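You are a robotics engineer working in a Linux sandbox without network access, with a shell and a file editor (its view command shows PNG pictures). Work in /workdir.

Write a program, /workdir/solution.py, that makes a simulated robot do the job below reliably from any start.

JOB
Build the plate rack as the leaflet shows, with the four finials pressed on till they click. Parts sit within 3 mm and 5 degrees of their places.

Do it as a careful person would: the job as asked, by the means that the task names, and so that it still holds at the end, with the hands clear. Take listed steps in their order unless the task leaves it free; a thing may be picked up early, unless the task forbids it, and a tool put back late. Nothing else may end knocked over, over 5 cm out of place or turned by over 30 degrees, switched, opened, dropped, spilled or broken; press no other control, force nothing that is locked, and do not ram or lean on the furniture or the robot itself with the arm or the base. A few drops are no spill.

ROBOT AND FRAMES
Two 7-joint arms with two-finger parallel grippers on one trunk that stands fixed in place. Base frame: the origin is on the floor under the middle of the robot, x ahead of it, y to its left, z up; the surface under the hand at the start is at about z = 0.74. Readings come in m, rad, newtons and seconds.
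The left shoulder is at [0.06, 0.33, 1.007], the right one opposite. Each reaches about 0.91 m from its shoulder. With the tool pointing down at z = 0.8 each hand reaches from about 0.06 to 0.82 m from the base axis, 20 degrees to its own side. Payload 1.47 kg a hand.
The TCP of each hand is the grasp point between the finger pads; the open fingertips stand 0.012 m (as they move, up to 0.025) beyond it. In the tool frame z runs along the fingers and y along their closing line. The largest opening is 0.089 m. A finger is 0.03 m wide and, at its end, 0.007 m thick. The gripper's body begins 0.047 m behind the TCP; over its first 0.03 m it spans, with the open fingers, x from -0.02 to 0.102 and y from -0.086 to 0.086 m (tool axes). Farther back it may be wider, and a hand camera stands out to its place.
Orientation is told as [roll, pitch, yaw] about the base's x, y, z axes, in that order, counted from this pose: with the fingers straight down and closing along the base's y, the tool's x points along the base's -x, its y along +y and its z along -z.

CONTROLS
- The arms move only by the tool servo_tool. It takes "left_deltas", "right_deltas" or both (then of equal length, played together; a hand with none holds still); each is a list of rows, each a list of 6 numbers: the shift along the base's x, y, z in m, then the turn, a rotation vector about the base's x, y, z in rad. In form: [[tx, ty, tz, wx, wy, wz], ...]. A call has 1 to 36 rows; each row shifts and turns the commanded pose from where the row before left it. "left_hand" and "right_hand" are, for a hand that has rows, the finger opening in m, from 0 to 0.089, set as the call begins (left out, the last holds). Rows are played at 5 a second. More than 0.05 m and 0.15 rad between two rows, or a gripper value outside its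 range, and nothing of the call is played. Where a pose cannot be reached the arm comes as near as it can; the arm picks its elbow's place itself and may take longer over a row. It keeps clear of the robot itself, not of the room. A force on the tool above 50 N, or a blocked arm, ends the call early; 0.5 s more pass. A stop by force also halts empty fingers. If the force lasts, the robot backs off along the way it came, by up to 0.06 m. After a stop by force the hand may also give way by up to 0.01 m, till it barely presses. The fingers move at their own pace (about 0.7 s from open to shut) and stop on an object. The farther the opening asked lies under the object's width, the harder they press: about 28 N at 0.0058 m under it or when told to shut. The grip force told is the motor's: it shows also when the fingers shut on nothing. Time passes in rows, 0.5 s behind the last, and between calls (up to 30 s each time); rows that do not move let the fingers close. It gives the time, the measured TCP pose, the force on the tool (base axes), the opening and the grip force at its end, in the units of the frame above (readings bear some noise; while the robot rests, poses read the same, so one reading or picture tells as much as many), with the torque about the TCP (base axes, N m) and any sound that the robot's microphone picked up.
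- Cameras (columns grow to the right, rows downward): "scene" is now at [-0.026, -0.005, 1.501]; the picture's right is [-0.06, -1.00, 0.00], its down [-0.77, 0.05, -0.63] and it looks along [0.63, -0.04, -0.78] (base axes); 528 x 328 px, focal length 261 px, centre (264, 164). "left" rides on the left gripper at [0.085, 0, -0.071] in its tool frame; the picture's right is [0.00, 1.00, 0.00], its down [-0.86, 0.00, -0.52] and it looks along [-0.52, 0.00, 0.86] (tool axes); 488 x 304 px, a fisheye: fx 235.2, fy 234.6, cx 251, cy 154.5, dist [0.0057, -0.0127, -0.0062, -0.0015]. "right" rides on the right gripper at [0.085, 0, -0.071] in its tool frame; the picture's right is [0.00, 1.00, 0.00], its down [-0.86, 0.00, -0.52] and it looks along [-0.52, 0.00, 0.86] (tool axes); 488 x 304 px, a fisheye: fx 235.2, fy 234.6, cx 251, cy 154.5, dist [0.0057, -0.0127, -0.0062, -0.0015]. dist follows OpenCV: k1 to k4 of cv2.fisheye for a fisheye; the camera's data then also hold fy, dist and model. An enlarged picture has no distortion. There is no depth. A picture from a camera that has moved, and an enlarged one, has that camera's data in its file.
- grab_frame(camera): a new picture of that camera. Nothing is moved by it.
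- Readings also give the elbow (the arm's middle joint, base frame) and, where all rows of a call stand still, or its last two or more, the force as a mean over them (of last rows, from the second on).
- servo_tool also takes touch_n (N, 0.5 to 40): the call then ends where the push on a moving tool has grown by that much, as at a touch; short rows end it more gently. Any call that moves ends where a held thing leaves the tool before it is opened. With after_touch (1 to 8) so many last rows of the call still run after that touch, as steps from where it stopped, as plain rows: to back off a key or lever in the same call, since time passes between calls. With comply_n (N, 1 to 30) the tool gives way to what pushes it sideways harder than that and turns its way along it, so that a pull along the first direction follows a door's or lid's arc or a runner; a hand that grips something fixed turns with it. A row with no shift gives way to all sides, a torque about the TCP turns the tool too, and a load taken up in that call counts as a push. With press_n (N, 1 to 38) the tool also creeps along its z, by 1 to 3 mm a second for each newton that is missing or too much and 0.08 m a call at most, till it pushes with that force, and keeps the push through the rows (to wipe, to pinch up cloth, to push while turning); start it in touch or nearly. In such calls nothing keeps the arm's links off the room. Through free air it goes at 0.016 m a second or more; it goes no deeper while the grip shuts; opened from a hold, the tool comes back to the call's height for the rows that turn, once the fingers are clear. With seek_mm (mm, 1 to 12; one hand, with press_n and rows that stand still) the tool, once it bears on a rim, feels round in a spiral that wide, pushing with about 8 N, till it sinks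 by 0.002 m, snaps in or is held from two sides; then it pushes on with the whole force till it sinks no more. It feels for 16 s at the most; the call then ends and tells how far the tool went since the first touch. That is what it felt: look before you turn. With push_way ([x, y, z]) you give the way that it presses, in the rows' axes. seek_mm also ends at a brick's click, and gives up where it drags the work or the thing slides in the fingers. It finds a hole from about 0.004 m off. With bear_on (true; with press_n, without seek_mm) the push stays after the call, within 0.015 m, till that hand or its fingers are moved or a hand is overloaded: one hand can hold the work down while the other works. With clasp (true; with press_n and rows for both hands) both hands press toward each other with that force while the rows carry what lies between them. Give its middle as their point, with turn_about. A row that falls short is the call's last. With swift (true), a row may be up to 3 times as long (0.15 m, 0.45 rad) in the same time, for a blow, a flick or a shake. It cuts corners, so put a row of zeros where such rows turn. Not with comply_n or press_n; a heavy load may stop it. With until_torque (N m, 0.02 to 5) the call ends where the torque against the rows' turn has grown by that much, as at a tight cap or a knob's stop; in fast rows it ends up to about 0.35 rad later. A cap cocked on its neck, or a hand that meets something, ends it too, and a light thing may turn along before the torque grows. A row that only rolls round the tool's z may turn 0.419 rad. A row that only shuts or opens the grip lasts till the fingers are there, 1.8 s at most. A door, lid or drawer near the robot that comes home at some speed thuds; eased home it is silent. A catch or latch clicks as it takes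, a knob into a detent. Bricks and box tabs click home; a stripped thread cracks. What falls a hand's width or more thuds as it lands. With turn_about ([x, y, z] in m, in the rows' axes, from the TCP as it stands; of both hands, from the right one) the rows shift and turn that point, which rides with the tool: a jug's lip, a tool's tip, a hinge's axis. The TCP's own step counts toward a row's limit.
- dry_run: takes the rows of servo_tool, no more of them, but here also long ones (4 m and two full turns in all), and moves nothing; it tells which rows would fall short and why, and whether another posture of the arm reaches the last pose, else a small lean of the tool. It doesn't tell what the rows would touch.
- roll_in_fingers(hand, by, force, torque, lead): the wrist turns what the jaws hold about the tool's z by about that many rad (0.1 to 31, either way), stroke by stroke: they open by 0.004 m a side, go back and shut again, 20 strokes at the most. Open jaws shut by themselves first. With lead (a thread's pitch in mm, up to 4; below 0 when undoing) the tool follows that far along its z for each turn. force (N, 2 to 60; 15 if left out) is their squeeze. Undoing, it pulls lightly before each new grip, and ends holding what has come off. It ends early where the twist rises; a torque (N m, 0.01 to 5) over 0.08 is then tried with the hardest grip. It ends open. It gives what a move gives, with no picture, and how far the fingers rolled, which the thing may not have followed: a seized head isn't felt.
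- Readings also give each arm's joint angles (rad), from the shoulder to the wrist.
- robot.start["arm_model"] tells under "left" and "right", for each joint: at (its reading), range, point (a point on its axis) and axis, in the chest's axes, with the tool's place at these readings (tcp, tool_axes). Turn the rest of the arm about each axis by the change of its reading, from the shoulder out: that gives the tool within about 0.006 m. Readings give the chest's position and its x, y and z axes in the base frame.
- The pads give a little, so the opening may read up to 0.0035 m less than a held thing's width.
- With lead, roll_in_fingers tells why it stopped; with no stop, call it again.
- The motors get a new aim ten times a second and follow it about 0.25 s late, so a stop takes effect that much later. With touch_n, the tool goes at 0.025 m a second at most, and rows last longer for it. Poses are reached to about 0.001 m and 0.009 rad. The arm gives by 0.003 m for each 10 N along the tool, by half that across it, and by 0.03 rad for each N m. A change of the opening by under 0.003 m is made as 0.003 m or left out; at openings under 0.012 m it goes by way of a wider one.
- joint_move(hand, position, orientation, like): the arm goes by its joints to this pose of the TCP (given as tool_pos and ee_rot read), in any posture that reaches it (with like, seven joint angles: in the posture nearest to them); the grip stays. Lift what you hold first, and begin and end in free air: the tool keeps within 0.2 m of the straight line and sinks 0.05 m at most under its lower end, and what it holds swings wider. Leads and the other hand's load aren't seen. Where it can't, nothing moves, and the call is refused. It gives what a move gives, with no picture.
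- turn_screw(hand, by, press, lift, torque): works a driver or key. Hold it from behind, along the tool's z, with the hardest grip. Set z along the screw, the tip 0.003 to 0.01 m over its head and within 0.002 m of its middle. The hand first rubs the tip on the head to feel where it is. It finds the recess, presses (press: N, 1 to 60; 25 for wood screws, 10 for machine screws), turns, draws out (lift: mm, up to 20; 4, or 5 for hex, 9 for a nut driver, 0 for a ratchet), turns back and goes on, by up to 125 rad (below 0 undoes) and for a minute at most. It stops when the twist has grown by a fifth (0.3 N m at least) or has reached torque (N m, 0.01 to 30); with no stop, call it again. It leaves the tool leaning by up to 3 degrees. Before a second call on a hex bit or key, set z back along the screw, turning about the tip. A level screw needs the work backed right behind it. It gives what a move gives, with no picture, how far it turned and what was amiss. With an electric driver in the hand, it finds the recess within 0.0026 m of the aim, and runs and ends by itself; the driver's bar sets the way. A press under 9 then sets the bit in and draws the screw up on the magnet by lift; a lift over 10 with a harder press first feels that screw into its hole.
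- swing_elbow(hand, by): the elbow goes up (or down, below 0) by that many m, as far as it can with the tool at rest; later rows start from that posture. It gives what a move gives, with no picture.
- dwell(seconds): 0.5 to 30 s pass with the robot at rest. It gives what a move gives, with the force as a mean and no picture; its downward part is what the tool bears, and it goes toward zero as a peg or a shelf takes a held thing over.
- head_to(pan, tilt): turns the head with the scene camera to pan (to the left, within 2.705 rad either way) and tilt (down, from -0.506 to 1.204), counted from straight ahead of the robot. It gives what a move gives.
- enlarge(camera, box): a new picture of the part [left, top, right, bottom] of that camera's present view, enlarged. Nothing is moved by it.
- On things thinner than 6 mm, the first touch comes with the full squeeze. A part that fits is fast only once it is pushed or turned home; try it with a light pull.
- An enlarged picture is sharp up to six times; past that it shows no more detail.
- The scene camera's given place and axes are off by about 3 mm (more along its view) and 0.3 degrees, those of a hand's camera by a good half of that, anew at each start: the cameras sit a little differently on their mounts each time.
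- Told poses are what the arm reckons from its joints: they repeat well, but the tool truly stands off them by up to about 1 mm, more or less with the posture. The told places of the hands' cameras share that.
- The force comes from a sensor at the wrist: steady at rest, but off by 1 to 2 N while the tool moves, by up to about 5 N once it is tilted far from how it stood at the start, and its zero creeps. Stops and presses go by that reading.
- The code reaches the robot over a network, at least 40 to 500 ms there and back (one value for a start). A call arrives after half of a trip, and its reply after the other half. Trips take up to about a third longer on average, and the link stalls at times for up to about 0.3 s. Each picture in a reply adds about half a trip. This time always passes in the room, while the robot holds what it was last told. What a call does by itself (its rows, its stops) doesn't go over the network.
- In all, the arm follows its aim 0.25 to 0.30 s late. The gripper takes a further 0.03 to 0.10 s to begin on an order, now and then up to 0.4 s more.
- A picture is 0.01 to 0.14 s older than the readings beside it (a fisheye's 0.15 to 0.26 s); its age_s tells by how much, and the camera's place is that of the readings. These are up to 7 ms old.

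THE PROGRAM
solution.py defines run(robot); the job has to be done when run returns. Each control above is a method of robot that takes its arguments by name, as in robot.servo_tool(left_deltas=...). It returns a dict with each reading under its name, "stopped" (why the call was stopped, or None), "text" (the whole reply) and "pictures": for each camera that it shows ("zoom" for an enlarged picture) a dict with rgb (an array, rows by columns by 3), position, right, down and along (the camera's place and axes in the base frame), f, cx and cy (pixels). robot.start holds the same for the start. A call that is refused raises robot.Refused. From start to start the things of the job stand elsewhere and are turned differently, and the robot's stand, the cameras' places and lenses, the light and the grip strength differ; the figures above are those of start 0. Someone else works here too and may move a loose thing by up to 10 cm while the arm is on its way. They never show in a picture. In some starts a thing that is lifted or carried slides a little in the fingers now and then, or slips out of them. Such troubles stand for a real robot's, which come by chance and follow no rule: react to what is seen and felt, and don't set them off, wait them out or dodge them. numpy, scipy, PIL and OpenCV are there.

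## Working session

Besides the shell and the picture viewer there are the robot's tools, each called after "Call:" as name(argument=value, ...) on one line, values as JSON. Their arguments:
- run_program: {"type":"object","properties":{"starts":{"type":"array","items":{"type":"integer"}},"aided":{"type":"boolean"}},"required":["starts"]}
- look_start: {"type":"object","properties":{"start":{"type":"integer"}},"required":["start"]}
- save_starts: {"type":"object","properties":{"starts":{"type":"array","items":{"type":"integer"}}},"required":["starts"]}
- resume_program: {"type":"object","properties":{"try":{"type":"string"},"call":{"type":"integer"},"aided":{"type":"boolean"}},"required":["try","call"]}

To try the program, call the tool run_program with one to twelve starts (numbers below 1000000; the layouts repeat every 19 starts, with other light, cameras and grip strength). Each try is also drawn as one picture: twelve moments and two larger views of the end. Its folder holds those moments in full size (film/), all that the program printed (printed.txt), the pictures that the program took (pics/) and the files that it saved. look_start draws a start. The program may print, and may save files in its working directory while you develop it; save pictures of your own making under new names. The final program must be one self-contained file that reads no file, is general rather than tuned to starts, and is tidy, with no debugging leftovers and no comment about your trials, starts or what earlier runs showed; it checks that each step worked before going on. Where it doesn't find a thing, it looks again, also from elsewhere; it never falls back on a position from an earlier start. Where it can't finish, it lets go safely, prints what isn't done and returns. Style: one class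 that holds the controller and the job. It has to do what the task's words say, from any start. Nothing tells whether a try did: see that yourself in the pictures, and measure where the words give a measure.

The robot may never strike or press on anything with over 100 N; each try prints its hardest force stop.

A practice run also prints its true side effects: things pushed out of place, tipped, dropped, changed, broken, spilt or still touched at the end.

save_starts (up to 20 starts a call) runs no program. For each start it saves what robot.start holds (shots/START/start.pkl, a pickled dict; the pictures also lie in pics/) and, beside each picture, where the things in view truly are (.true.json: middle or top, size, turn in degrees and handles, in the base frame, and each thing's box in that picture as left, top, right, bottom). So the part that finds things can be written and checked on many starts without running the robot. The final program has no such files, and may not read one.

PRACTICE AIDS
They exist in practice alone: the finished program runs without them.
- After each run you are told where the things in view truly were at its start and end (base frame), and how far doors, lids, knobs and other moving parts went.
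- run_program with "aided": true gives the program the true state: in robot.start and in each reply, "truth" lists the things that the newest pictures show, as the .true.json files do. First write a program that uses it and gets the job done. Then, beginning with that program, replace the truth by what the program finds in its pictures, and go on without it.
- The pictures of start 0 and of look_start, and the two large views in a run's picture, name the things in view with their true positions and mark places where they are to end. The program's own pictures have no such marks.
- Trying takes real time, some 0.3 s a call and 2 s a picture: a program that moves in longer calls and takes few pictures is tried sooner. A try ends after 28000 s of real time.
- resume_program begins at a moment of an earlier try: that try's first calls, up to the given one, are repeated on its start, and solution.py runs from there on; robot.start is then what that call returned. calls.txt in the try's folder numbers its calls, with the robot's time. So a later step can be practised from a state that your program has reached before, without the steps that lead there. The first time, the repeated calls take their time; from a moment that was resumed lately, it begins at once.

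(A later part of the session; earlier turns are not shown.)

Call:
run_program(starts=[114,115,116,117,118,119,120,121], aided=true)

```text
start 114: the program ran to its end; ended at 1633 s after 1132 calls; force stops 0; side effects: none; picture: runs/026_start114/film.png
truly, at the start (base frame, m): plate rack base middle [0.694, 0.003, 0.751], turned -89.0 degrees; corner post middle [0.703, 0.369, 0.818], turned -90.0 degrees; corner post middle [0.703, 0.323, 0.818], turned -90.0 degrees; corner post middle [0.703, 0.277, 0.818], turned -90.0 degrees; corner post middle [0.703, 0.231, 0.818], turned -90.0 degrees; dowel middle [0.655, 0.369, 0.804], turned -90.0 degrees; dowel middle [0.655, 0.323, 0.804], turned -90.0 degrees; dowel middle [0.655, 0.277, 0.804], turned -90.0 degrees; dowel middle [0.655, 0.231, 0.804], turned -90.0 degrees; dowel middle [0.607, 0.369, 0.804], turned -90.0 degrees; dowel middle [0.607, 0.323, 0.804], turned -90.0 degrees; dowel middle [0.607, 0.277, 0.804], turned -90.0 degrees; dowel middle [0.607, 0.231, 0.804], turned -90.0 degrees; drilled top rail middle [0.715, -0.223, 0.76], turned 0.0 degrees; walnut cap strip middle [0.717, -0.327, 0.756], turned 1.0 degrees; drilled top rail middle [0.715, -0.281, 0.76], turned 0.0 degrees
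truly, at the end (base frame, m): plate rack base middle [0.637, 0.016, 0.751], turned -90.0 degrees; corner post middle [0.586, 0.14, 0.814], turned -114.0 degrees; corner post middle [0.588, -0.11, 0.814], turned -128.0 degrees; corner post middle [0.686, 0.142, 0.814], turned -101.0 degrees; corner post middle [0.688, -0.109, 0.814], turned -116.0 degrees; dowel middle [0.586, 0.09, 0.805], turned -121.0 degrees; dowel middle [0.586, 0.04, 0.805], turned -118.0 degrees; dowel middle [0.587, -0.01, 0.805], turned -135.0 degrees; dowel middle [0.588, -0.06, 0.805], turned -116.0 degrees; dowel middle [0.686, 0.091, 0.805], turned -118.0 degrees; dowel middle [0.686, 0.041, 0.805], turned -91.0 degrees; dowel middle [0.687, -0.009, 0.805], turned -110.0 degrees; dowel middle [0.687, -0.059, 0.805], turned -112.0 degrees; drilled top rail middle [0.687, 0.016, 0.855], turned 90.0 degrees; walnut cap strip middle [0.687, 0.016, 0.867], turned 90.0 degrees; drilled top rail middle [0.587, 0.015, 0.855], turned 91.0 degrees
the left hand did not reach its place.
INJ in dowel.
a dowel slipped out of the fingers.
a finial is not where it was seen.
a finial slipped out of the fingers.
no hand gets at a finial.
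no hand gets at a finial.
no hand gets at a finial.
no hand gets at a finial.
GAVE UP finial the same step failed again and again
The rack is built.
real 2262 cpu 183 MB 425

start 115: the program ran to its end; ended at 1866 s after 1156 calls; force stops 0; side effects: none; picture: runs/026_start115/film.png
truly, at the start (base frame, m): plate rack base middle [0.724, 0.144, 0.751], turned 93.0 degrees; corner post middle [0.703, 0.519, 0.818], turned -90.0 degrees; corner post middle [0.703, 0.473, 0.818], turned -90.0 degrees; corner post middle [0.703, 0.427, 0.818], turned -90.0 degrees; corner post middle [0.703, 0.381, 0.818], turned -90.0 degrees; dowel middle [0.655, 0.519, 0.804], turned -90.0 degrees; dowel middle [0.655, 0.473, 0.804], turned -90.0 degrees; dowel middle [0.655, 0.427, 0.804], turned -90.0 degrees; dowel middle [0.655, 0.381, 0.804], turned -90.0 degrees; dowel middle [0.607, 0.519, 0.804], turned -90.0 degrees; dowel middle [0.607, 0.473, 0.804], turned -90.0 degrees; dowel middle [0.607, 0.427, 0.804], turned -90.0 degrees; dowel middle [0.607, 0.381, 0.804], turned -90.0 degrees; drilled top rail middle [0.737, -0.091, 0.76], turned -170.0 degrees; walnut cap strip middle [0.751, -0.186, 0.756], turned 4.0 degrees; drilled top rail middle [0.646, -0.311, 0.748], turned 174.0 degrees
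truly, at the end (base frame, m): plate rack base middle [0.55, 0.12, 0.751], turned 93.0 degrees; corner post middle [0.493, 0.241, 0.814], turned -114.0 degrees; corner post middle [0.507, -0.008, 0.814], turned -141.0 degrees; corner post middle [0.593, 0.248, 0.814], turned -107.0 degrees; corner post middle [0.607, -0.002, 0.814], turned -126.0 degrees; dowel middle [0.496, 0.192, 0.805], turned -122.0 degrees; dowel middle [0.499, 0.142, 0.805], turned -125.0 degrees; dowel middle [0.502, 0.092, 0.805], turned -129.0 degrees; dowel middle [0.504, 0.042, 0.805], turned -128.0 degrees; dowel middle [0.595, 0.198, 0.805], turned -122.0 degrees; dowel middle [0.601, 0.098, 0.805], turned -142.0 degrees; dowel middle [0.599, 0.148, 0.805], turned 7.0 degrees; dowel middle [0.604, 0.048, 0.805], turned -124.0 degrees; drilled top rail middle [0.5, 0.117, 0.855], turned -87.0 degrees; walnut cap strip middle [0.5, 0.117, 0.867], turned 93.0 degrees; drilled top rail middle [0.6, 0.123, 0.855], turned -87.0 degrees
a rail slipped out of the fingers.
INJ in dowel.
The rack is built.
real 2592 cpu 255 MB 417

start 116: the program ran to its end; ended at 3032 s after 1671 calls; force stops 0; side effects: none; picture: runs/026_start116/film.png
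truly, at the start (base frame, m): plate rack base middle [0.664, -0.046, 0.751], turned 83.0 degrees; corner post middle [0.603, 0.319, 0.818], turned -90.0 degrees; corner post middle [0.603, 0.273, 0.818], turned -90.0 degrees; corner post middle [0.603, 0.227, 0.818], turned -90.0 degrees; corner post middle [0.603, 0.181, 0.818], turned -90.0 degrees; dowel middle [0.555, 0.319, 0.804], turned -90.0 degrees; dowel middle [0.555, 0.273, 0.804], turned -90.0 degrees; dowel middle [0.555, 0.227, 0.804], turned -90.0 degrees; dowel middle [0.555, 0.181, 0.804], turned -90.0 degrees; dowel middle [0.507, 0.319, 0.804], turned -90.0 degrees; dowel middle [0.507, 0.273, 0.804], turned -90.0 degrees; dowel middle [0.507, 0.227, 0.804], turned -90.0 degrees; dowel middle [0.507, 0.181, 0.804], turned -90.0 degrees; drilled top rail middle [0.417, -0.236, 0.748], turned 81.0 degrees; walnut cap strip middle [0.615, -0.389, 0.756], turned 0.0 degrees; drilled top rail middle [0.615, -0.331, 0.76], turned 0.0 degrees
truly, at the end (base frame, m): plate rack base middle [0.625, -0.024, 0.751], turned 83.0 degrees; corner post middle [0.591, 0.105, 0.814], turned -112.0 degrees; corner post middle [0.561, -0.143, 0.814], turned -128.0 degrees; corner post middle [0.69, 0.094, 0.814], turned -99.0 degrees; corner post middle [0.66, -0.155, 0.814], turned -116.0 degrees; dowel middle [0.573, -0.043, 0.805], turned -124.0 degrees; dowel middle [0.567, -0.093, 0.805], turned -121.0 degrees; dowel middle [0.684, 0.044, 0.805], turned -103.0 degrees; dowel middle [0.678, -0.006, 0.805], turned -103.0 degrees; dowel middle [0.672, -0.055, 0.805], turned -120.0 degrees; dowel middle [0.579, 0.006, 0.805], turned -84.0 degrees; dowel middle [0.585, 0.056, 0.805], turned 94.0 degrees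; dowel middle [0.666, -0.105, 0.805], turned -119.0 degrees; drilled top rail middle [0.576, -0.019, 0.855], turned 83.0 degrees; walnut cap strip middle [0.576, -0.018, 0.867], turned 83.0 degrees; drilled top rail middle [0.675, -0.03, 0.855], turned 83.0 degrees
INJ in dowel.
a dowel is not where it was seen.
the fingers did not close on a dowel.
the dowel does not go down.
a dowel is nowhere to be seen.
a dowel cannot be taken where it lies.
the fingers met something on their way to a dowel.
a dowel is not where it was seen.
The rack is built.
real 4137 cpu 621 MB 432

start 117: the program ran to its end; ended at 1624 s after 988 calls; force stops 0; side effects: none; picture: runs/026_start117/film.png
truly, at the start (base frame, m): plate rack base middle [0.591, -0.078, 0.751], turned 90.0 degrees; corner post middle [0.603, 0.319, 0.818], turned -90.0 degrees; corner post middle [0.603, 0.273, 0.818], turned -90.0 degrees; corner post middle [0.603, 0.227, 0.818], turned -90.0 degrees; corner post middle [0.603, 0.181, 0.818], turned -90.0 degrees; dowel middle [0.555, 0.319, 0.804], turned -90.0 degrees; dowel middle [0.555, 0.273, 0.804], turned -90.0 degrees; dowel middle [0.555, 0.227, 0.804], turned -90.0 degrees; dowel middle [0.555, 0.181, 0.804], turned -90.0 degrees; dowel middle [0.507, 0.319, 0.804], turned -90.0 degrees; dowel middle [0.507, 0.273, 0.804], turned -90.0 degrees; dowel middle [0.507, 0.227, 0.804], turned -90.0 degrees; dowel middle [0.507, 0.181, 0.804], turned -90.0 degrees; drilled top rail middle [0.615, -0.273, 0.76], turned 0.0 degrees; walnut cap strip middle [0.576, -0.395, 0.756], turned 2.0 degrees; drilled top rail middle [0.615, -0.331, 0.76], turned 0.0 degrees
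truly, at the end (base frame, m): plate rack base middle [0.561, -0.068, 0.751], turned 90.0 degrees; corner post middle [0.511, 0.057, 0.814], turned -124.0 degrees; corner post middle [0.511, -0.193, 0.814], turned -133.0 degrees; corner post middle [0.611, 0.057, 0.814], turned -105.0 degrees; corner post middle [0.611, -0.193, 0.814], turned -119.0 degrees; dowel middle [0.511, 0.007, 0.805], turned -122.0 degrees; dowel middle [0.511, -0.093, 0.805], turned -120.0 degrees; dowel middle [0.511, -0.043, 0.805], turned -55.0 degrees; dowel middle [0.511, -0.143, 0.805], turned -123.0 degrees; dowel middle [0.611, 0.007, 0.805], turned -117.0 degrees; dowel middle [0.611, -0.043, 0.805], turned -116.0 degrees; dowel middle [0.611, -0.093, 0.805], turned -118.0 degrees; dowel middle [0.611, -0.143, 0.805], turned -122.0 degrees; drilled top rail middle [0.511, -0.068, 0.855], turned 90.0 degrees; walnut cap strip middle [0.511, -0.068, 0.867], turned 90.0 degrees; drilled top rail middle [0.611, -0.068, 0.855], turned 90.0 degrees
INJ in dowel.
there is no free way for the left hand.
The rack is built.
real 2280 cpu 235 MB 421

start 118: the program ran to its end; ended at 1718 s after 1052 calls; force stops 0; side effects: none; picture: runs/026_start118/film.png
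truly, at the start (base frame, m): plate rack base middle [0.689, 0.109, 0.751], turned 88.0 degrees; corner post middle [0.703, 0.469, 0.818], turned -90.0 degrees; corner post middle [0.703, 0.423, 0.818], turned -90.0 degrees; corner post middle [0.703, 0.377, 0.818], turned -90.0 degrees; corner post middle [0.703, 0.331, 0.818], turned -90.0 degrees; dowel middle [0.655, 0.469, 0.804], turned -90.0 degrees; dowel middle [0.655, 0.423, 0.804], turned -90.0 degrees; dowel middle [0.655, 0.377, 0.804], turned -90.0 degrees; dowel middle [0.655, 0.331, 0.804], turned -90.0 degrees; dowel middle [0.607, 0.469, 0.804], turned -90.0 degrees; dowel middle [0.607, 0.423, 0.804], turned -90.0 degrees; dowel middle [0.607, 0.377, 0.804], turned -90.0 degrees; dowel middle [0.607, 0.331, 0.804], turned -90.0 degrees; drilled top rail middle [0.715, -0.123, 0.76], turned 0.0 degrees; walnut cap strip middle [0.815, -0.203, 0.755], turned 11.0 degrees; drilled top rail middle [0.674, -0.074, 0.748], turned 1.0 degrees
truly, at the end (base frame, m): plate rack base middle [0.57, 0.109, 0.751], turned 86.0 degrees; corner post middle [0.528, 0.236, 0.814], turned -113.0 degrees; corner post middle [0.512, -0.013, 0.814], turned -136.0 degrees; corner post middle [0.628, 0.23, 0.814], turned -110.0 degrees; corner post middle [0.612, -0.02, 0.814], turned -123.0 degrees; dowel middle [0.525, 0.187, 0.806], turned -119.0 degrees; dowel middle [0.522, 0.137, 0.805], turned -123.0 degrees; dowel middle [0.518, 0.087, 0.805], turned -126.0 degrees; dowel middle [0.625, 0.18, 0.805], turned -101.0 degrees; dowel middle [0.515, 0.037, 0.805], turned 161.0 degrees; dowel middle [0.615, 0.03, 0.805], turned -118.0 degrees; drilled top rail middle [0.62, 0.105, 0.855], turned 86.0 degrees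; walnut cap strip middle [0.62, 0.105, 0.867], turned 86.0 degrees; drilled top rail middle [0.52, 0.112, 0.855], turned 86.0 degrees; walnut cap strip middle [0.521, 0.112, 0.867], turned 86.0 degrees; finial middle [0.628, 0.23, 0.886], turned 68.0 degrees
INJ in dowel.
there is no free way for the left hand.
The rack is built.
real 2429 cpu 183 MB 429

start 119: the program ran to its end; ended at 1711 s after 1039 calls; force stops 0; side effects: none; picture: runs/026_start119/film.png
truly, at the start (base frame, m): plate rack base middle [0.69, 0.111, 0.751], turned -78.0 degrees; corner post middle [0.653, 0.469, 0.818], turned -90.0 degrees; corner post middle [0.653, 0.423, 0.818], turned -90.0 degrees; corner post middle [0.653, 0.377, 0.818], turned -90.0 degrees; corner post middle [0.653, 0.331, 0.818], turned -90.0 degrees; dowel middle [0.605, 0.469, 0.804], turned -90.0 degrees; dowel middle [0.605, 0.423, 0.804], turned -90.0 degrees; dowel middle [0.605, 0.377, 0.804], turned -90.0 degrees; dowel middle [0.605, 0.331, 0.804], turned -90.0 degrees; dowel middle [0.557, 0.469, 0.804], turned -90.0 degrees; dowel middle [0.557, 0.423, 0.804], turned -90.0 degrees; dowel middle [0.557, 0.377, 0.804], turned -90.0 degrees; dowel middle [0.557, 0.331, 0.804], turned -90.0 degrees; drilled top rail middle [0.665, -0.123, 0.76], turned 0.0 degrees; walnut cap strip middle [0.663, -0.234, 0.756], turned 1.0 degrees; drilled top rail middle [0.665, -0.181, 0.76], turned 0.0 degrees
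truly, at the end (base frame, m): plate rack base middle [0.554, 0.081, 0.751], turned -78.0 degrees; corner post middle [0.48, 0.192, 0.814], turned -121.0 degrees; corner post middle [0.532, -0.052, 0.814], turned -139.0 degrees; corner post middle [0.578, 0.213, 0.814], turned -108.0 degrees; corner post middle [0.63, -0.031, 0.814], turned -122.0 degrees; dowel middle [0.49, 0.143, 0.805], turned -128.0 degrees; dowel middle [0.501, 0.095, 0.805], turned -129.0 degrees; dowel middle [0.511, 0.046, 0.805], turned -134.0 degrees; dowel middle [0.522, -0.003, 0.805], turned -126.0 degrees; dowel middle [0.588, 0.164, 0.805], turned -122.0 degrees; dowel middle [0.598, 0.116, 0.805], turned -123.0 degrees; dowel middle [0.609, 0.067, 0.805], turned -123.0 degrees; dowel middle [0.619, 0.018, 0.805], turned 43.0 degrees; drilled top rail middle [0.506, 0.07, 0.855], turned 102.0 degrees; walnut cap strip middle [0.506, 0.07, 0.867], turned 102.0 degrees; drilled top rail middle [0.604, 0.091, 0.855], turned 102.0 degrees
a finial is not where it was seen.
INJ in dowel.
The rack is built.
real 2400 cpu 171 MB 420

start 120: the program ran to its end; ended at 1706 s after 1091 calls; force stops 0; side effects: none; picture: runs/026_start120/film.png
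truly, at the start (base frame, m): plate rack base middle [0.705, 0.132, 0.751], turned -92.0 degrees; corner post middle [0.603, 0.469, 0.818], turned -90.0 degrees; corner post middle [0.603, 0.423, 0.818], turned -90.0 degrees; corner post middle [0.603, 0.377, 0.818], turned -90.0 degrees; corner post middle [0.603, 0.331, 0.818], turned -90.0 degrees; dowel middle [0.555, 0.469, 0.804], turned -90.0 degrees; dowel middle [0.555, 0.423, 0.804], turned -90.0 degrees; dowel middle [0.555, 0.377, 0.804], turned -90.0 degrees; dowel middle [0.555, 0.331, 0.804], turned -90.0 degrees; dowel middle [0.507, 0.469, 0.804], turned -90.0 degrees; dowel middle [0.507, 0.423, 0.804], turned -90.0 degrees; dowel middle [0.507, 0.377, 0.804], turned -90.0 degrees; dowel middle [0.507, 0.331, 0.804], turned -90.0 degrees; drilled top rail middle [0.552, -0.143, 0.76], turned 173.0 degrees; walnut cap strip middle [0.615, -0.239, 0.756], turned 0.0 degrees; drilled top rail middle [0.588, -0.375, 0.748], turned -15.0 degrees
truly, at the end (base frame, m): plate rack base middle [0.606, 0.078, 0.751], turned -90.0 degrees; corner post middle [0.557, 0.203, 0.814], turned -119.0 degrees; corner post middle [0.556, -0.047, 0.814], turned -137.0 degrees; corner post middle [0.657, 0.202, 0.814], turned -107.0 degrees; corner post middle [0.656, -0.048, 0.814], turned -123.0 degrees; dowel middle [0.557, 0.153, 0.805], turned -124.0 degrees; dowel middle [0.556, 0.103, 0.805], turned -107.0 degrees; dowel middle [0.556, 0.053, 0.805], turned -127.0 degrees; dowel middle [0.556, 0.003, 0.805], turned -124.0 degrees; dowel middle [0.657, 0.152, 0.805], turned -121.0 degrees; dowel middle [0.656, 0.102, 0.805], turned -122.0 degrees; dowel middle [0.656, 0.052, 0.805], turned -123.0 degrees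; dowel middle [0.656, 0.002, 0.805], turned -119.0 degrees; drilled top rail middle [0.657, 0.077, 0.855], turned 90.0 degrees; walnut cap strip middle [0.557, 0.078, 0.867], turned 90.0 degrees; drilled top rail middle [0.557, 0.078, 0.855], turned 90.0 degrees
INJ in dowel.
the fingers met something on their way to a dowel.
The rack is built.
real 2496 cpu 219 MB 430

start 121: the program ran to its end; ended at 1942 s after 1059 calls; force stops 0; side effects: none; picture: runs/026_start121/film.png
truly, at the start (base frame, m): plate rack base middle [0.6, 0.065, 0.751], turned 94.0 degrees; corner post middle [0.603, 0.469, 0.818], turned -90.0 degrees; corner post middle [0.603, 0.423, 0.818], turned -90.0 degrees; corner post middle [0.603, 0.377, 0.818], turned -90.0 degrees; corner post middle [0.603, 0.331, 0.818], turned -90.0 degrees; dowel middle [0.555, 0.469, 0.804], turned -90.0 degrees; dowel middle [0.555, 0.423, 0.804], turned -90.0 degrees; dowel middle [0.555, 0.377, 0.804], turned -90.0 degrees; dowel middle [0.555, 0.331, 0.804], turned -90.0 degrees; dowel middle [0.507, 0.469, 0.804], turned -90.0 degrees; dowel middle [0.507, 0.423, 0.804], turned -90.0 degrees; dowel middle [0.507, 0.377, 0.804], turned -90.0 degrees; dowel middle [0.507, 0.331, 0.804], turned -90.0 degrees; drilled top rail middle [0.615, -0.123, 0.76], turned 0.0 degrees; walnut cap strip middle [0.612, -0.242, 0.756], turned 2.0 degrees; drilled top rail middle [0.615, -0.181, 0.76], turned 0.0 degrees
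truly, at the end (base frame, m): plate rack base middle [0.601, 0.064, 0.751], turned 94.0 degrees; corner post middle [0.543, 0.185, 0.814], turned -120.0 degrees; corner post middle [0.56, -0.064, 0.814], turned -138.0 degrees; corner post middle [0.643, 0.192, 0.814], turned -108.0 degrees; corner post middle [0.66, -0.057, 0.814], turned -123.0 degrees; dowel middle [0.549, 0.086, 0.805], turned -136.0 degrees; dowel middle [0.546, 0.136, 0.806], turned 144.0 degrees; dowel middle [0.553, 0.036, 0.805], turned -127.0 degrees; dowel middle [0.556, -0.014, 0.805], turned -124.0 degrees; dowel middle [0.646, 0.142, 0.805], turned -122.0 degrees; dowel middle [0.65, 0.093, 0.805], turned -123.0 degrees; dowel middle [0.653, 0.043, 0.805], turned -123.0 degrees; dowel middle [0.657, -0.007, 0.805], turned -120.0 degrees; drilled top rail middle [0.551, 0.06, 0.855], turned 94.0 degrees; walnut cap strip middle [0.651, 0.067, 0.867], turned 94.0 degrees; drilled top rail middle [0.652, 0.067, 0.855], turned 94.0 degrees
INJ in dowel.
a strip slipped out of the fingers.
a strip is not where it was seen.
The rack is built.
real 2633 cpu 181 MB 425
```

```bash
cd /workdir && cat seg.sh ev.sh bef.sh; grep -n "PRINT" runs/026_start114/trace.txt; ./ev.sh 026_start114 "a finial slipped" 1 70 170
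```

```text
#!/bin/bash
# seg.sh run pattern nth lines [width]
f=runs/$1/trace.txt
n=$(grep -n "$2" $f | sed -n ${3:-1}p | cut -d: -f1)
tail -n +$n $f | grep -v "^ *fit  \|^ *=plan\|^ *=\[" | sed -E "s/^ +/ /; s/0\.([0-9]{4})/.\1/g; s/ +/ /g; s/TRUTH/T/; s/\(lefttouch|\(righttouch//" | head -${4:-20} | cut -c1-${5:-110}
#!/bin/bash
# ev.sh run from-pattern nth lines : event-level trace (no moves, no fits)
f=runs/$1/trace.txt
n=$(grep -n "$2" $f | sed -n ${3:-1}p | cut -d: -f1)
tail -n +$n $f | grep -v "^ *fit  \|^ *fit ov\|^ *#\|^ *=\[\|^ *=(\|WORD\|  things\|^ *survey\|^ *add_part\|=True\|^ *scout\|^ *find_stray\|^ *check_part\|^ *align" | sed -E "s/^ +/ /; s/0\.([0-9]{3})[0-9]/.\1/g; s/ +/ /g; s/TRUTH/T/; s/take=\[[^]]*\]//; s/ t=[0-9]+//" | head -${4:-20} | cut -c1-${5:-130}
#!/bin/bash
# bef.sh run pattern nth from-pattern [filter-out] : trace from the last from-pattern before the nth pattern
f=runs/$1/trace.txt
n=$(grep -n "$2" $f | sed -n ${3}p | cut -d: -f1)
m=$(head -$n $f | grep -n "$4" | tail -1 | cut -d: -f1)
sed -n ${m},${n}p $f | grep -v "^ *fit  \|${5:-NOTHING}" | sed -E "s/^ +/ /; s/0\.([0-9]{4})/.\1/g; s/ +/ /g; s/TRUTH/T/; s/ j\[[^]]*\]//; s/\(lefttouch|\(righttouch//; s/ t=[0-9]+//" | cut -c1-115
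159:PRINT Trouble: the left hand did not reach its place.
588:PRINT Trouble: INJ in dowel.
1076:PRINT Trouble: a dowel slipped out of the fingers.
1556:PRINT Trouble: a finial is not where it was seen.
1650:PRINT Trouble: a finial slipped out of the fingers.
1751:PRINT Trouble: no hand gets at a finial.
1771:PRINT Trouble: no hand gets at a finial.
1789:PRINT Trouble: no hand gets at a finial.
1807:PRINT Trouble: no hand gets at a finial.
1808:PRINT GAVE UP finial the same step failed again and again
1847:PRINT The rack is built.
1848:PRINT real 2262 cpu 183 MB 425
PRINT Trouble: a finial slipped out of the fingers.
recover
 hunt finial
 =finial@[.652 .095 .776 y142.6 l89.4]
 =finial@[.652 .096 .776 h-33.1 t-76.4]
 settle finial@[.652 .096 .776 h-33.1 t-76.4] (ns,ns,ns)
 shift_aside finial@[.652 .096 .776 h-33.1 t-76.4]
 =False
 dig_out finial@[.652 .096 .776 h-33.1 t-76.4]
 poke finial@[.652 .096 .776 h-33.1 t-76.4]
 =False
 nudge finial@[.652 .096 .776 h-33.1 t-76.4]
 nudge_way finial@[.652 .096 .776 h-33.1 t-76.4]
 =False
PRINT Trouble: no hand gets at a finial.
recover
 shift_aside finial@[.652 .096 .776 h-33.1 t-76.4]
 =False
 dig_out finial@[.652 .096 .776 h-33.1 t-76.4]
 poke finial@[.652 .096 .776 h-33.1 t-76.4]
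 =False
 nudge finial@[.652 .096 .776 h-33.1 t-76.4]
 nudge_way finial@[.652 .096 .776 h-33.1 t-76.4]
 =False
PRINT Trouble: no hand gets at a finial.
recover
 shift_aside finial@[.652 .096 .776 h-33.1 t-76.4]
 =False
 dig_out finial@[.652 .096 .776 h-33.1 t-76.4]
 poke finial@[.652 .096 .776 h-33.1 t-76.4]
 =False
 nudge finial@[.652 .096 .776 h-33.1 t-76.4]
 nudge_way finial@[.652 .096 .776 h-33.1 t-76.4]
 =False
PRINT Trouble: no hand gets at a finial.
recover
 shift_aside finial@[.652 .096 .776 h-33.1 t-76.4]
 =False
 dig_out finial@[.652 .096 .776 h-33.1 t-76.4]
 poke finial@[.652 .096 .776 h-33.1 t-76.4]
 =False
 nudge finial@[.652 .096 .776 h-33.1 t-76.4]
 nudge_way finial@[.652 .096 .776 h-33.1 t-76.4]
 =False
PRINT Trouble: no hand gets at a finial.
PRINT GAVE UP finial the same step failed again and again
GAVEUP
recover
 pick finial@[.537 -.037 .740 y0.0 l0.0] [.689 -.109 .871 y90.3 l0.0] plan(left c=0.95 o=0.045 w=0.025 )
 insert (-.125,-.050,.131)
 SOUND heard: snap
 check_seat finial@[.689 -.109 .871 y90.4 l0.0]
PRINT The rack is built.
PRINT real 2262 cpu 183 MB 425
```

View /workdir/runs/026_start114/film.png

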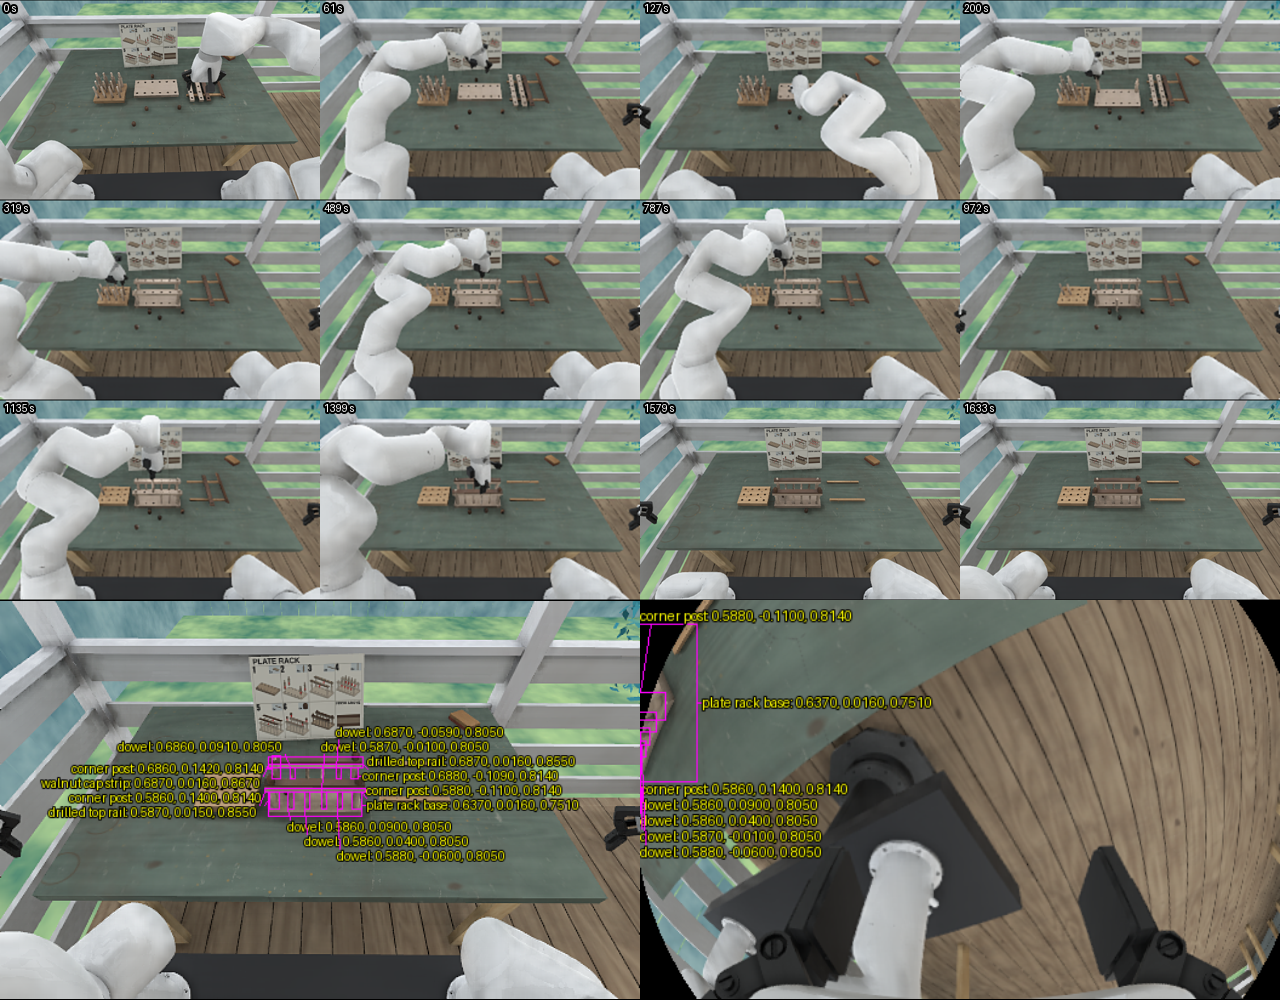

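```bash
cd /workdir && ./bef.sh 026_start114 "a finial slipped" 1 "  pick\|^ *pick" | tail -30; echo; ./bef.sh 026_start114 "left hand did not reach" 1 "^ *add_part\|^ *make_room" | tail -20; for s in 117 118; do ./bef.sh 026_start$s "no free way" 1 "^ *add_part" | tail -12; done
```

```text
 pick finial@[.5304 -.1374 .7405 y-0.0 l0.0] [.6863 .1402 .8715 y90.2 l0.0] plan(left c=0.84 o=0.045 w=0.025 take=[
 #1043 r n23 [.2499 -.5594 1.0497 h-29.0 t-0.0] F[-0.4 0.5 0.6] o.0336 
 #1044 l n23 [.5261 -.1363 .8230 h-22.2 t23.1] F[-0.4 -0.3 0.8] o.0445 
 check_part left finial@[.5304 -.1374 .7405 y-0.0 l0.0]
 fit ov185 finial q0.66 n109 d[ 1.3 -2. 0. 0. -0. 0. ]
 #1046 l n2 [.5270 -.1386 .8128 h-22.2 t23.1] F[-0.4 -0.2 0.6] o.0445 
 #1047 l n11 T3.5 [.5276 -.1385 .7726 h-22.2 t23.1] F[-0.4 -0.1 0.7] o.0445 
 #1048 l n1 [.5276 -.1386 .7728 h-22.2 t23.1] F[-0.3 -0.2 0.8] o0.024 
 #1049 l n5 [.5273 -.1385 .8077 h-22.2 t23.1] F[-0.1 -0.3 0.3] o0.024 
 insert (.1250,-.0500,.1310)
 align
 SOUND heard: thud
 WORD stopped in row 13 (left hand): the held thing left the tool; the commanded pose is now the measured one
 #1050 l n16 [.6787 .1346 .9430 h-16.6 t23.1] F[-0.4 0.5 0.7] o0.0 STOP 13 (left hand): the held thing left the too
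PRINT Trouble: a finial slipped out of the fingers.

add_part post
 pick post@[.7057 .2302 .7525 y-90.3 l0.0] [.6877 -.1087 .7485 y90.5 l0.0] plan(left c=0.14 o=0.033 w=0.013 take=[-
 #65 r n20 [.2504 -.5610 1.0502 h-28.5 t-0.2] F[-0.3 0.1 -0.2] o.0432 
 #66 l n17 [.7008 .2307 .9383 h-9.1 t20.0] F[-0.5 0. 0.5] o0.032 
 check_part left post@[.7057 .2302 .7525 y-90.3 l0.0]
 fit ov013 post q0.86 n121 d[-0.5 -1. 0. -3.1 2.3 -0. ]
 #68 l n1 [.7000 .2314 .9287 h-9.0 t20.0] F[-0.4 0.1 0.3] o0.032 
 #69 l n11 T3.5 [.6999 .2319 .8883 h-9.0 t20.0] F[-0.9 0.3 0.5] o0.032 
 #70 l n1 [.7002 .2318 .8890 h-9.0 t20.0] F[-0.6 0.1 0.3] o.0125 
 T post [0.703 0.231 0.853] y-90 t0 [0.787, 0.919]
 #71 l n5 [.6999 .2311 .9241 h-9.0 t20.0] F[-0.6 0.1 0. ] o.0125 
 insert (-.1250,-.0500,.0080)
 align
 T post [ 0.687 -0.07 0.858] y-113 t1 [0.791, 0.924]
 #72 l n13 [.6832 -.0679 .9282 h-32.4 t20.4] F[-0.5 -0.3 0.4] o.0125 left hand out of reach, approached as far as t
 #73 l n4 [.6842 -.0678 .9278 h-32.5 t20.4] F[-0.2 -0.3 0.2] o.0125 left hand out of reach, approached as far as th
 #74 l n4 [.6840 -.0690 .9266 h-32.5 t20.4] F[-0.4 -0.2 0.1] o.0125 left hand out of reach, approached as far as th
PRINT Trouble: the left hand did not reach its place.
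 pick dowel@[.5555 -.0164 .7685 y15.2 l90.0] [.4208 -.0600 .7402 y0.0 l0.0] plan(left c=2.98 o=0.046 w=0.013 take=[
 #621 l n17 [.5329 .0920 .8415 h-100.7 t44.2] F[ 0.8 -1.2 -1.8] o.0464 
 check_part left dowel@[.5555 -.0164 .7685 y15.2 l90.0]
 fit ov107 dowel q0.98 n137 d[0.6 0.2 0. 0. 0. 1.8]
 #624 l n2 [.5335 .0923 .8312 h-100.8 t44.2] F[ 0.4 -0.7 -1.8] o.0464 
 #625 l n11 T3.5 [.5339 .0923 .7917 h-100.7 t44.2] F[ 0.5 -1. -1.5] o.0464 
 T dowel [0.525 0.036 0.769] y171 t91 [0.761, 0.777]
 #626 l n1 [.5350 .0929 .7919 h-100.2 t44.3] F[ 2.2 -1.2 0.5] o.0125 
 T dowel [0.524 0.036 0.803] y171 t90 [0.795, 0.811]
 #627 l n5 [.5339 .0927 .8267 h-100.2 t44.2] F[ 0.8 -0.7 -1.8] o.0125 
 set_down [.4208 -.0600 .7402 y0.0 l0.0]
PRINT Trouble: there is no free way for the left hand.
 #510 l n23 [.5436 .2845 .8341 h104.9 t-43.1] F[-0.5 -0.3 0.4] o.0252 
 #511 l n3 [.5437 .2824 .8331 h104.8 t-43.0] F[-0.2 -0.4 0.6] o.0252 
 check_part left dowel@[.5314 .3311 .7449 y-169.9 l73.9]
 fit ov103 dowel q0.84 n252 d[0.2 1.1 0. 0. 0. 3.7]
 #514 l n2 [.5441 .2832 .8229 h104.8 t-43.0] F[-0.4 -0.7 0.1] o.0252 
 #515 l n11 T3.5 [.5445 .2830 .7838 h104.8 t-43.0] F[-0.5 -0.2 0.6] o.0252 
 #516 l n1 [.5445 .2830 .7839 h104.8 t-43.0] F[-0.4 -0.4 0.6] o.0124 
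 T dowel [0.545 0.28 0.796] y170 t106 [0.772, 0.821]
 #517 l n5 [.5444 .2838 .8185 h104.8 t-43.0] F[-0.4 -0.2 0.3] o.0124 
 insert (-.0750,.0500,.0080)
 align
PRINT Trouble: there is no free way for the left hand.
```

```bash
cd /workdir && cat src/e_plan.py
```

```text
    # ------------------------------------------------------------------ planning

    def hand_skin(self, opening):
        """Points on the hand in the tool's frame, and the room that each should be given."""
        key = round(opening, 3)
        if key not in self.skins:
            steps = 4 * [0.006] + 2 * [0.01] + [0.013, 0.013, 0.02, 0.013, 0.013]
            patches = [skin(solid, step) for solid, step in zip(hand_solids(np.eye(4), key), steps)]
            room = [np.full(len(patch), 0.005 * (k > 5)) for k, patch in enumerate(patches)]
            self.skins[key] = np.concatenate(patches), np.concatenate(room)
        return self.skins[key]

    def gap(self, points, room=0.0, skip=()):
        """The least distance from these points to any known thing, up to 0.06."""
        least = 0.06
        low, high = points.min(0) - least - np.max(room), points.max(0) + least + np.max(room)
        for thing in self.things:
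            if least > -0.01 and not any(thing is other for other in skip):
                bodies, lows, highs = boxed(thing.kind, thing.pose.tobytes())
                for k in np.flatnonzero(((highs > low) & (lows < high)).all(1)):
                    least = min(least, (distance(points, bodies[k]) - room).min())
        return least

    def clearance(self, hand, tool, opening, skip=()):
        """The hand's distance from the things on the table; below zero if it meets the table."""
        points, room = self.hand_skin(opening)
        points = apply(tool, points)
        wrist = wrist_of(hand, tool)
        above = min((points[:, 2] - room).min() + 0.001, wrist[2] - 0.06) - self.table
        if above < 0:
            return above
        return min(self.gap(points, room, skip), self.gap(wrist[None], 0.06, skip))

    def room(self, hand, tool, opening, skip=()):
        """The clearance of a hand together with what it holds."""
        if not self.holds(hand):
            return self.clearance(hand, tool, opening, skip)
        points, skip = self.part_skin(self.held.kind, tool @ self.held.grip), [self.held, *skip]
        return min(self.clearance(hand, tool, opening, skip), self.gap(points, skip=skip),
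                   points[:, 2].min() - self.table)

    def can_reach(self, hand, tool):
        """Whether a pose is in reach, and not like one that has failed."""
        return reachable(hand, tool) and not any(
            hand == other and apart(tool, failed) < 0.02 for other, failed in self.shunned)

    def part_skin(self, kind, frame):
        if kind not in self.skins:
            self.skins[kind] = np.concatenate([skin(solid, 0.01) for solid in solids(kind, np.eye(4))])
        return apply(frame, self.skins[kind])

    @staticmethod
    def drawn_in(hand, tool):
        """The pose, brought toward the shoulder until the arm reaches it."""
        tool = tool.copy()
        while stretch(hand, tool) > 0.638:
            tool[:3, 3] -= 0.002 * unit(tool[:3, 3] - SHOULDER[hand])
        return tool

    def route(self, hand, goal, opening=None):
        """Tool poses that lead to a goal, by the lowest way over everything in between."""
        start, opening = self.aim[hand], self.opening(hand) if opening is None else opening

        def is_clear(tool):
            need = [min(at_end, squeeze) + flare * (length(tool[:2, 3] - end[:2, 3])
                                                    + 0.1 * abs(heading_of(tool) - heading_of(end)))
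                    for end, at_end in ends]
            return self.room(hand, tool, opening) > min(0.02, *need) - 0.001

        ends = [(end, self.room(hand, end, opening)) for end in (start, goal)]
        # In a tight place the hand may have to go along its fingers, or draw its load out lengthwise.
        back, ahead = pose(-0.08 * UP), turn(heading_of(start) * UP)[:, 0]
        exits = [[start], [start, start @ back]]
        exits += [[start, pose(way * ahead) @ start] for way in (-0.12, 0.12, -0.28, 0.28)
                  if self.holds(hand)]
        for (squeeze, flare), entry, out in itertools.product(
                ((0.02, 0.5), (0.001, 0.1)), ([goal], [goal @ back, goal]), exits):
            for level in min(out[-1][2, 3], entry[0][2, 3]) + np.arange(0, 0.36, 0.015):
                tops = [self.drawn_in(hand, raised(end, level - end[2, 3]))
                        for end in (out[-1], entry[0]) if level > end[2, 3]]
                marks = out + tops + entry
                way = [self.drawn_in(hand, step) for a, b in zip(marks, marks[1:])
                       for step in between(a, b, 0.039)][:-1] + [goal]
                if all(is_clear(tool) for a, b in zip([start] + way, way) for tool in between(a, b, 0.015)):
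                    return way
        self.shunned.append((hand, goal))
        raise RuntimeError(f'there is no free way for the {hand} hand')

    def travel(self, hand, goal, grip=None):
        """Takes a hand to a goal, once the other one is out of the way."""
        self.use(hand)
        self.glide(hand, *self.route(hand, goal, grip), grip=grip)

    def stance(self, hand, part, frame, grip, lift, taking=False):
        """The best way to stand the hand on a part at that pose: (cost, tool, opening) or None."""
        options, best = [], None
        # A lying peg may be taken askew, for the closing jaws swing it round.
        swings = taking and part.kind in ('post', 'dowel') and abs(frame[2, 2]) < 0.1
        for twin in twins(part.kind, frame, bearing(hand, frame)):
            square = twin @ grip.pose
            pads = apply(square, fingertip(0) * UP)
            for skew in (0, -0.45, 0.45, -0.9, 0.9) if swings and abs(square[2, 1]) < 0.1 else (0,):
                tool = about_point(pads, skew) @ square
                poses = tool, raised(tool, lift)
                if tool[2, 2] < 0 and all(self.can_reach(hand, p) for p in poses):
                    off = abs(heading_of(tool) - bearing(hand, tool))
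                    strain = max(0.0, *(abs(stretch(hand, p) - 0.45) - 0.155 for p in poses))
                    options.append((0.25 * off * (part.kind in TURNED) + 0.3 * max(0.0, off - 1.3)
                                    + 8 * strain + abs(tool[2, 1]) + 2 * abs(skew), tool, skew, pads))
        gaps = (0.01, 0.006, 0.003) if taking else (0.004,)
        for (cost, tool, skew, pads), gap in itertools.product(sorted(options, key=lambda o: o[0]), gaps):
            cost += 40 * (gaps[0] - gap)
            opening = (grip.width + 0.025 * abs(np.sin(skew))) / np.cos(skew) + 2 * gap
            if opening > 0.085 or (best and cost >= best[0]):
                continue
            free = self.clearance(hand, tool, opening, [part])
            cost += 120 * max(0.0, 0.005 - free)
            if free < 0.0005 + taking * part.margin or (best and cost >= best[0]):
                continue
            if taking and any(self.clearance(hand, raised(tool, h), opening) < 0 for h in (0.003, 0.02, 0.05)):
                continue
            if not skew or (self.clearance(hand, tool, grip.width, [part]) > 0 and all(
                    self.fits(part, about_point(pads, share * skew) @ frame) for share in (0.5, 1))):
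                best = (cost, tool, opening)
        return best

    def fits(self, part, frame):
        """Whether a part at that pose is on the table, and runs into nothing."""
        line = apply(frame, middle_of(part.kind)) + spine(part.kind, frame)
        return (line[:, 0].min() > self.table_edge + 0.02
                and self.gap(line, THINNEST[part.kind], [part]) > -0.003)

    def any_take(self, part):
        """The handiest way to take a part, wherever it is to go: (cost, tool, opening) or None."""
        takes = (self.stance(hand, part, self.levelled(part), grip, 0.05, taking=True)
                 for grip in sorted(grips(part.kind), key=lambda grip: grip.cost) for hand in SIDE)
        return next(filter(None, takes), None)

    def plan(self, part, goal, aside=False):
        """Chooses a hand and a grip that bring a part to its place in the rack, or to one aside."""
        best, source = None, self.levelled(part)
        low = 0.019 if part.kind == 'dowel' and not aside else 0.005
        high = 0.012 + (0.03 if aside else ENTRY[part.kind])
        ways = [(grip.cost + 0.05 * (hand != self.working) + self.unrest * self.random.random(), hand, grip)
                for grip in grips(part.kind) for hand in SIDE if grip.usual or aside or off_kilter(part)]
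        for cost, hand, grip in sorted(ways, key=lambda way: way[0]):
            if best and cost >= best.cost:
                break
            take = self.stance(hand, part, source, grip, 0.05, taking=True)
            if take is None or (best and cost + take[0] >= best.cost):
                continue
            give = self.stance(hand, part, raised(goal, low), grip, high - low)
            if give and not (best and cost + take[0] + give[0] >= best.cost):
                best = SimpleNamespace(cost=cost + take[0] + give[0], hand=hand, opening=take[2],
                                       width=grip.width, take=inverse(source) @ take[1],
                                       hold=inverse(give[1]) @ raised(goal, low))
        return best

    def levelled(self, part):
        """A part's pose for gripping: a bar as the jaws will square it, resting as low as it does."""
        if part.kind not in BOARDS:
            return part.pose
        roll = roll_of(part.pose)
        rest = np.sign(roll) * np.pi / 2 * off_kilter(part)
        frame = part.pose @ about_middle(part.kind, turn([rest - roll, 0, 0]))
        return raised(frame, max(lowest(part.kind, part.pose), self.table) - lowest(part.kind, frame))

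    @staticmethod
    def postures(part):
        """Lists of the ways in which a part may be left on the table, the most useful first."""
        if part.kind in BOARDS:
            # A bar on its edge is let go past its tipping point, so that it falls flat.
            roll = turn([0.9 * off_kilter(part), 0, 0])
            return [[turn(yaw * UP) @ roll for yaw in np.arange(4 if off_kilter(part) else 2) * np.pi / 2]]
        lying = [turn(yaw * UP) @ turn([0, np.pi / 2, 0]) for yaw in np.arange(-2, 6) * np.pi / 4]
        return [[np.eye(3)], lying] if off_kilter(part) else [[np.eye(3)]]

    def free_spots(self, part, shun=None):
        """Poses on bare table for a part, near ones first, and well away from a shunned point."""
        kind, start = part.kind, centre_of(part)[:2]

        def is_free(spot, margin):
            points = self.part_skin(kind, spot)
            return (points[:, 0].min() > self.table_edge + 0.02 and self.gap(points, skip=[part]) > margin
                    and not self.in_the_way(part, spot, 0.05))

        places = [np.array([x, y, 0]) for x in np.arange(self.table_edge + 0.06, 0.7, 0.03)
                  for y in np.arange(-0.57, 0.58, 0.03)]
        places = [place for place in places if self.bare[cell_of(place)] > 0.03
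                  and (shun is None or length((place - shun)[:2]) > 0.18)]
        for margin, postures in itertools.product((0.045, 0.025), self.postures(part)):
            spots = [pose(place, axes) @ pose(-middle_of(kind)) for place in places for axes in postures]
            spots.sort(key=lambda spot: length(apply(spot, middle_of(kind))[:2] - start)
                       + 0.1 * (kind in BOARDS) * abs(wrap(yaw_of(spot) - yaw_of(part.pose), np.pi)))
            spots = (raised(spot, self.table - lowest(kind, spot)) for spot in spots)
            free = (spot for spot in spots if is_free(spot, margin))
            yield from itertools.islice(free, 20)
            yield from itertools.islice(free, 0, 600, 23)

    def sweep(self, site):
        """The base's poses on its way to a site."""
        shift = site[:3, 3] - self.base.pose[:3, 3]
        return [pose(share * shift) @ self.base.pose
                for share in np.linspace(0, 1, 2 + int(length(shift) / 0.02))]

    def in_the_way(self, thing, frame, margin, site=None):
        """Whether the base would come too near to a thing at that pose on its way to the site."""
        points = self.part_skin(thing.kind, frame)
        gaps = [distance(points, solids('base', step)[0]).min()
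                for step in self.sweep(self.site if site is None else site)]
        return (min(gaps) < min(margin, gaps[0] - 0.002)
                or (thing.state == 'loose' and gaps[-1] < margin))

    def usable(self, part, frame):
        """Whether a part at that pose could be stood up, or taken to its slots once the rack stands."""
        known, was = self.things, part.pose
        part.pose = frame
        if off_kilter(part):
            plan = self.plan(part, pose((*frame[:2, 3], self.table)), aside=True)
            part.pose = was
            return plan is not None and plan.cost < 2.2
        earlier = list(SLOTS)[:list(SLOTS).index(part.kind)]
        self.things = [thing for thing in known if thing.kind not in ('base', *earlier)]
        self.things += [thing_at(kind, self.site @ pose(slot)) for kind in earlier for slot in SLOTS[kind]]
        self.things.append(thing_at('base', self.site))
        plans = [self.plan(part, self.site @ pose(slot)) for slot in self.open_slots(part.kind)]
        self.things, part.pose = known, was
        good = sum(plan is not None and plan.cost < 1.6 + self.unrest for plan in plans)
        return good >= min(2, len(plans))

    def plight(self, part, stroke):
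        """How far from the arms and how hemmed in the better end of a part is after a stroke."""
        ends = centre_of(part) + stroke + 0.8 * spine(part.kind, part.pose)[[0, -1]]
        return min(max(min(length((end - shoulder)[:2]) for shoulder in SHOULDER.values()) - 0.6, 0)
                   - sum(self.gap(end[None] + lift * UP, skip=[part]) for lift in (0, 0.08))
                   for end in ends)

    def probe(self):
        """What parts are pushed with, the shut fingers or a held dowel: its skin, its tip, its hands."""
        if self.held is not None:
            stick = self.part_skin(self.held.kind, self.held.grip)
            return stick, stick[stick[:, 2] > stick[:, 2].max() - 0.006], [self.held.hand]
        tip = [(x, y, fingertip(0)) for x in (-0.015, 0.015) for y in (-0.007, 0.007)]
        return self.hand_skin(0.0)[0], np.array(tip), list(SIDE)

    def touch_for(self, part, stroke):
        """The probe behind a part or on it, ready for a stroke: (cost, hand, tool, how far to sink)."""
        way, floor = unit(stroke), lowest(part.kind, part.pose) + 0.002
        across = length(np.cross(way, axis_of(part)))
        body, (probe, tip, hands) = solids(part.kind, part.pose), self.probe()
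        opening = self.held.width if self.held else 0.0

        def depth(tool):
            return -min(distance(apply(tool, probe), solid).min() for solid in body)

        # What would roll away under the fingers is only pushed from behind.
        steady = self.held is None and (part.kind in BOARDS or (part.kind != 'finial' and across < 0.4))
        choices = (np.arange(9) * 0.15, np.linspace(-1, 1, 9), np.linspace(-0.012, 0.012, 5) * (not self.held),
                   (0, steady), np.arange(24) * np.pi / 12, (0, 0, -np.pi / 2, np.pi / 2))
        draws = np.stack([self.random.choice(values, 600) for values in choices], 1)
        costs = abs(draws) @ (0.3, 0.5 * across, 30, 0.5, 0, 0.1)
        for k in np.argsort(costs):
            tilt, along, aside, on_top, heading, spin = draws[k]
            axes = tool_axes(heading, tilt) @ turn(spin * UP)
            ends = tip @ axes.T
            spot = centre_of(part) + along * half_length(part.kind) * axis_of(part)
            spot += aside * (1 - on_top) * np.cross(UP, way)
            tool = pose((*spot[:2], floor) - ends[ends[:, 2] < ends[:, 2].min() + 0.001].mean(0), axes)
            able = [hand for hand in hands if self.can_reach(hand, pose(stroke) @ tool)]
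            if not able or depth(tool) < 0.002:
                continue
            while depth(tool) > 0.003 * (on_top - 1):
                tool = pose(0.0015 * UP if on_top else -0.003 * way) @ tool
            path = [raised(tool, 0.012)] + [pose(share * stroke) @ tool for share in (0, 1, 0.5, 0.25, 0.75)]
            for hand in able:
                if all(self.can_reach(hand, p) and self.room(hand, p, opening, [part]) > 0.001 for p in path):
                    with contextlib.suppress(RuntimeError):
                        self.route(hand, path[0], opening)
                        return costs[k], hand, tool, 0.007 * on_top
        return None

    def nudge_way(self, part):
        """The best way to push a part toward the open: (hand, tool, how far to sink, stroke) or None."""
        was, axis, ways = part.pose, axis_of(part), []
        angles = np.arctan2(axis[1], axis[0]) + np.arange(16) * np.pi / 8
        strokes = [reach * turn(angle * UP)[:, 0] for reach in (0.03, 0.055, 0.08, 0.12) for angle in angles]
        # A long part follows the probe only lengthwise or crosswise.
        costs = [self.plight(part, stroke) + 0.15 * length(stroke) + 0.015 * self.random.random()
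                 + 0.08 * (part.kind != 'finial') * (k % 4 > 0) for k, stroke in enumerate(strokes)]
        for k in np.argsort(costs):
            if len(ways) < 6 and all(self.fits(part, pose(share * strokes[k]) @ was)
                                     for share in np.linspace(0.1, 1, 10)):
                touch = self.touch_for(part, strokes[k])
                if touch:
                    part.pose = pose(strokes[k]) @ was
                    stuck, part.pose = self.any_take(part) is None, was
                    ways.append((costs[k] + 0.05 * touch[0] + 0.1 * stuck, *touch[1:], strokes[k]))
        return min(ways, key=lambda way: way[0])[1:] if ways else None

    def tow_pose(self, shift):
        """A hand, and the pose that dips its fingers' corners into two holes of the base."""
        for tilt, row in itertools.product((0.6, 0.5, 0.75), sorted(ROWS, reverse=True)):
            spot = apply(self.base.pose, (0, row, 0.015))
            heading = wrap(yaw_of(self.base.pose) - np.pi / 2, np.pi)
            axes, ahead = tool_axes(heading, tilt), np.array([np.cos(heading), np.sin(heading), 0])
            corner = spot - 0.007 / np.tan(2 * tilt) * ahead
            tool = pose(corner - axes @ (-0.015, 0, fingertip(TOW_OPENING)), axes)
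            path = [raised(tool, 0.05)] + [pose(share * shift) @ tool for share in np.linspace(0, 1, 5)]
            for hand in sorted(SIDE, key=lambda hand: abs(stretch(hand, tool) - 0.55)):
                if all(reachable(hand, step) and stretch(hand, step) > 0.26
                       and self.clearance(hand, step, TOW_OPENING, self.all_of('base', 'finial')) > 0.004
                       for step in path):
                    return hand, tool
        return None

    def choose_site(self):
        """The nearest place for the base at which the hands reach the whole rack with ease."""
        def strain(site):
            ends = apply(site, SLOTS['post'])[:, :2]
            reach = {hand: length(ends - SHOULDER[hand][:2]) for hand in SIDE}
            middles = apply(site, [(-0.05, y, 0) for y in ROWS])[:, :2]
            over = [reach['left'].max() - 0.765, np.minimum(*reach.values()).max() - 0.68,
                    length(middles - SHOULDER['right'][:2]).max() - 0.675]
            shift = length(site[:2, 3] - self.base.pose[:2, 3])
            return shift + 0.08 * (shift > 0) + 5 * np.maximum(over, 0).sum()

        steps = 0.015 * np.arange(-20, 21)
        sites = sorted((pose((x, y, 0)) @ self.base.pose for x in steps for y in steps), key=strain)
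        best = (np.inf, self.base.pose)
        for site in sites:
            cost, shift = strain(site), site[:3, 3] - self.base.pose[:3, 3]
            if cost > best[0]:
                break
            if shift.any() and corners(solids('base', site)[0])[:, 0].min() < self.table_edge + 0.03:
                continue
            for thing in self.things:
                if thing.state in ('fixed', 'loose') and cost < best[0]:
                    price = {'finial': 0.04, 'rail': 0.15, 'strip': 0.15}.get(thing.kind, 2.0)
                    cost += price if self.in_the_way(thing, thing.pose, 0.018, site) else 0
                    if thing.kind in ('rail', 'strip'):
                        near = distance(self.part_skin(thing.kind, thing.pose), solids('base', site)[0])
                        cost += 2 * max(0.0, 0.065 - np.median(near))
            if cost < best[0] and (not shift.any() or self.tow_pose(shift)):
                best = (cost, site)
        return best[1]
```

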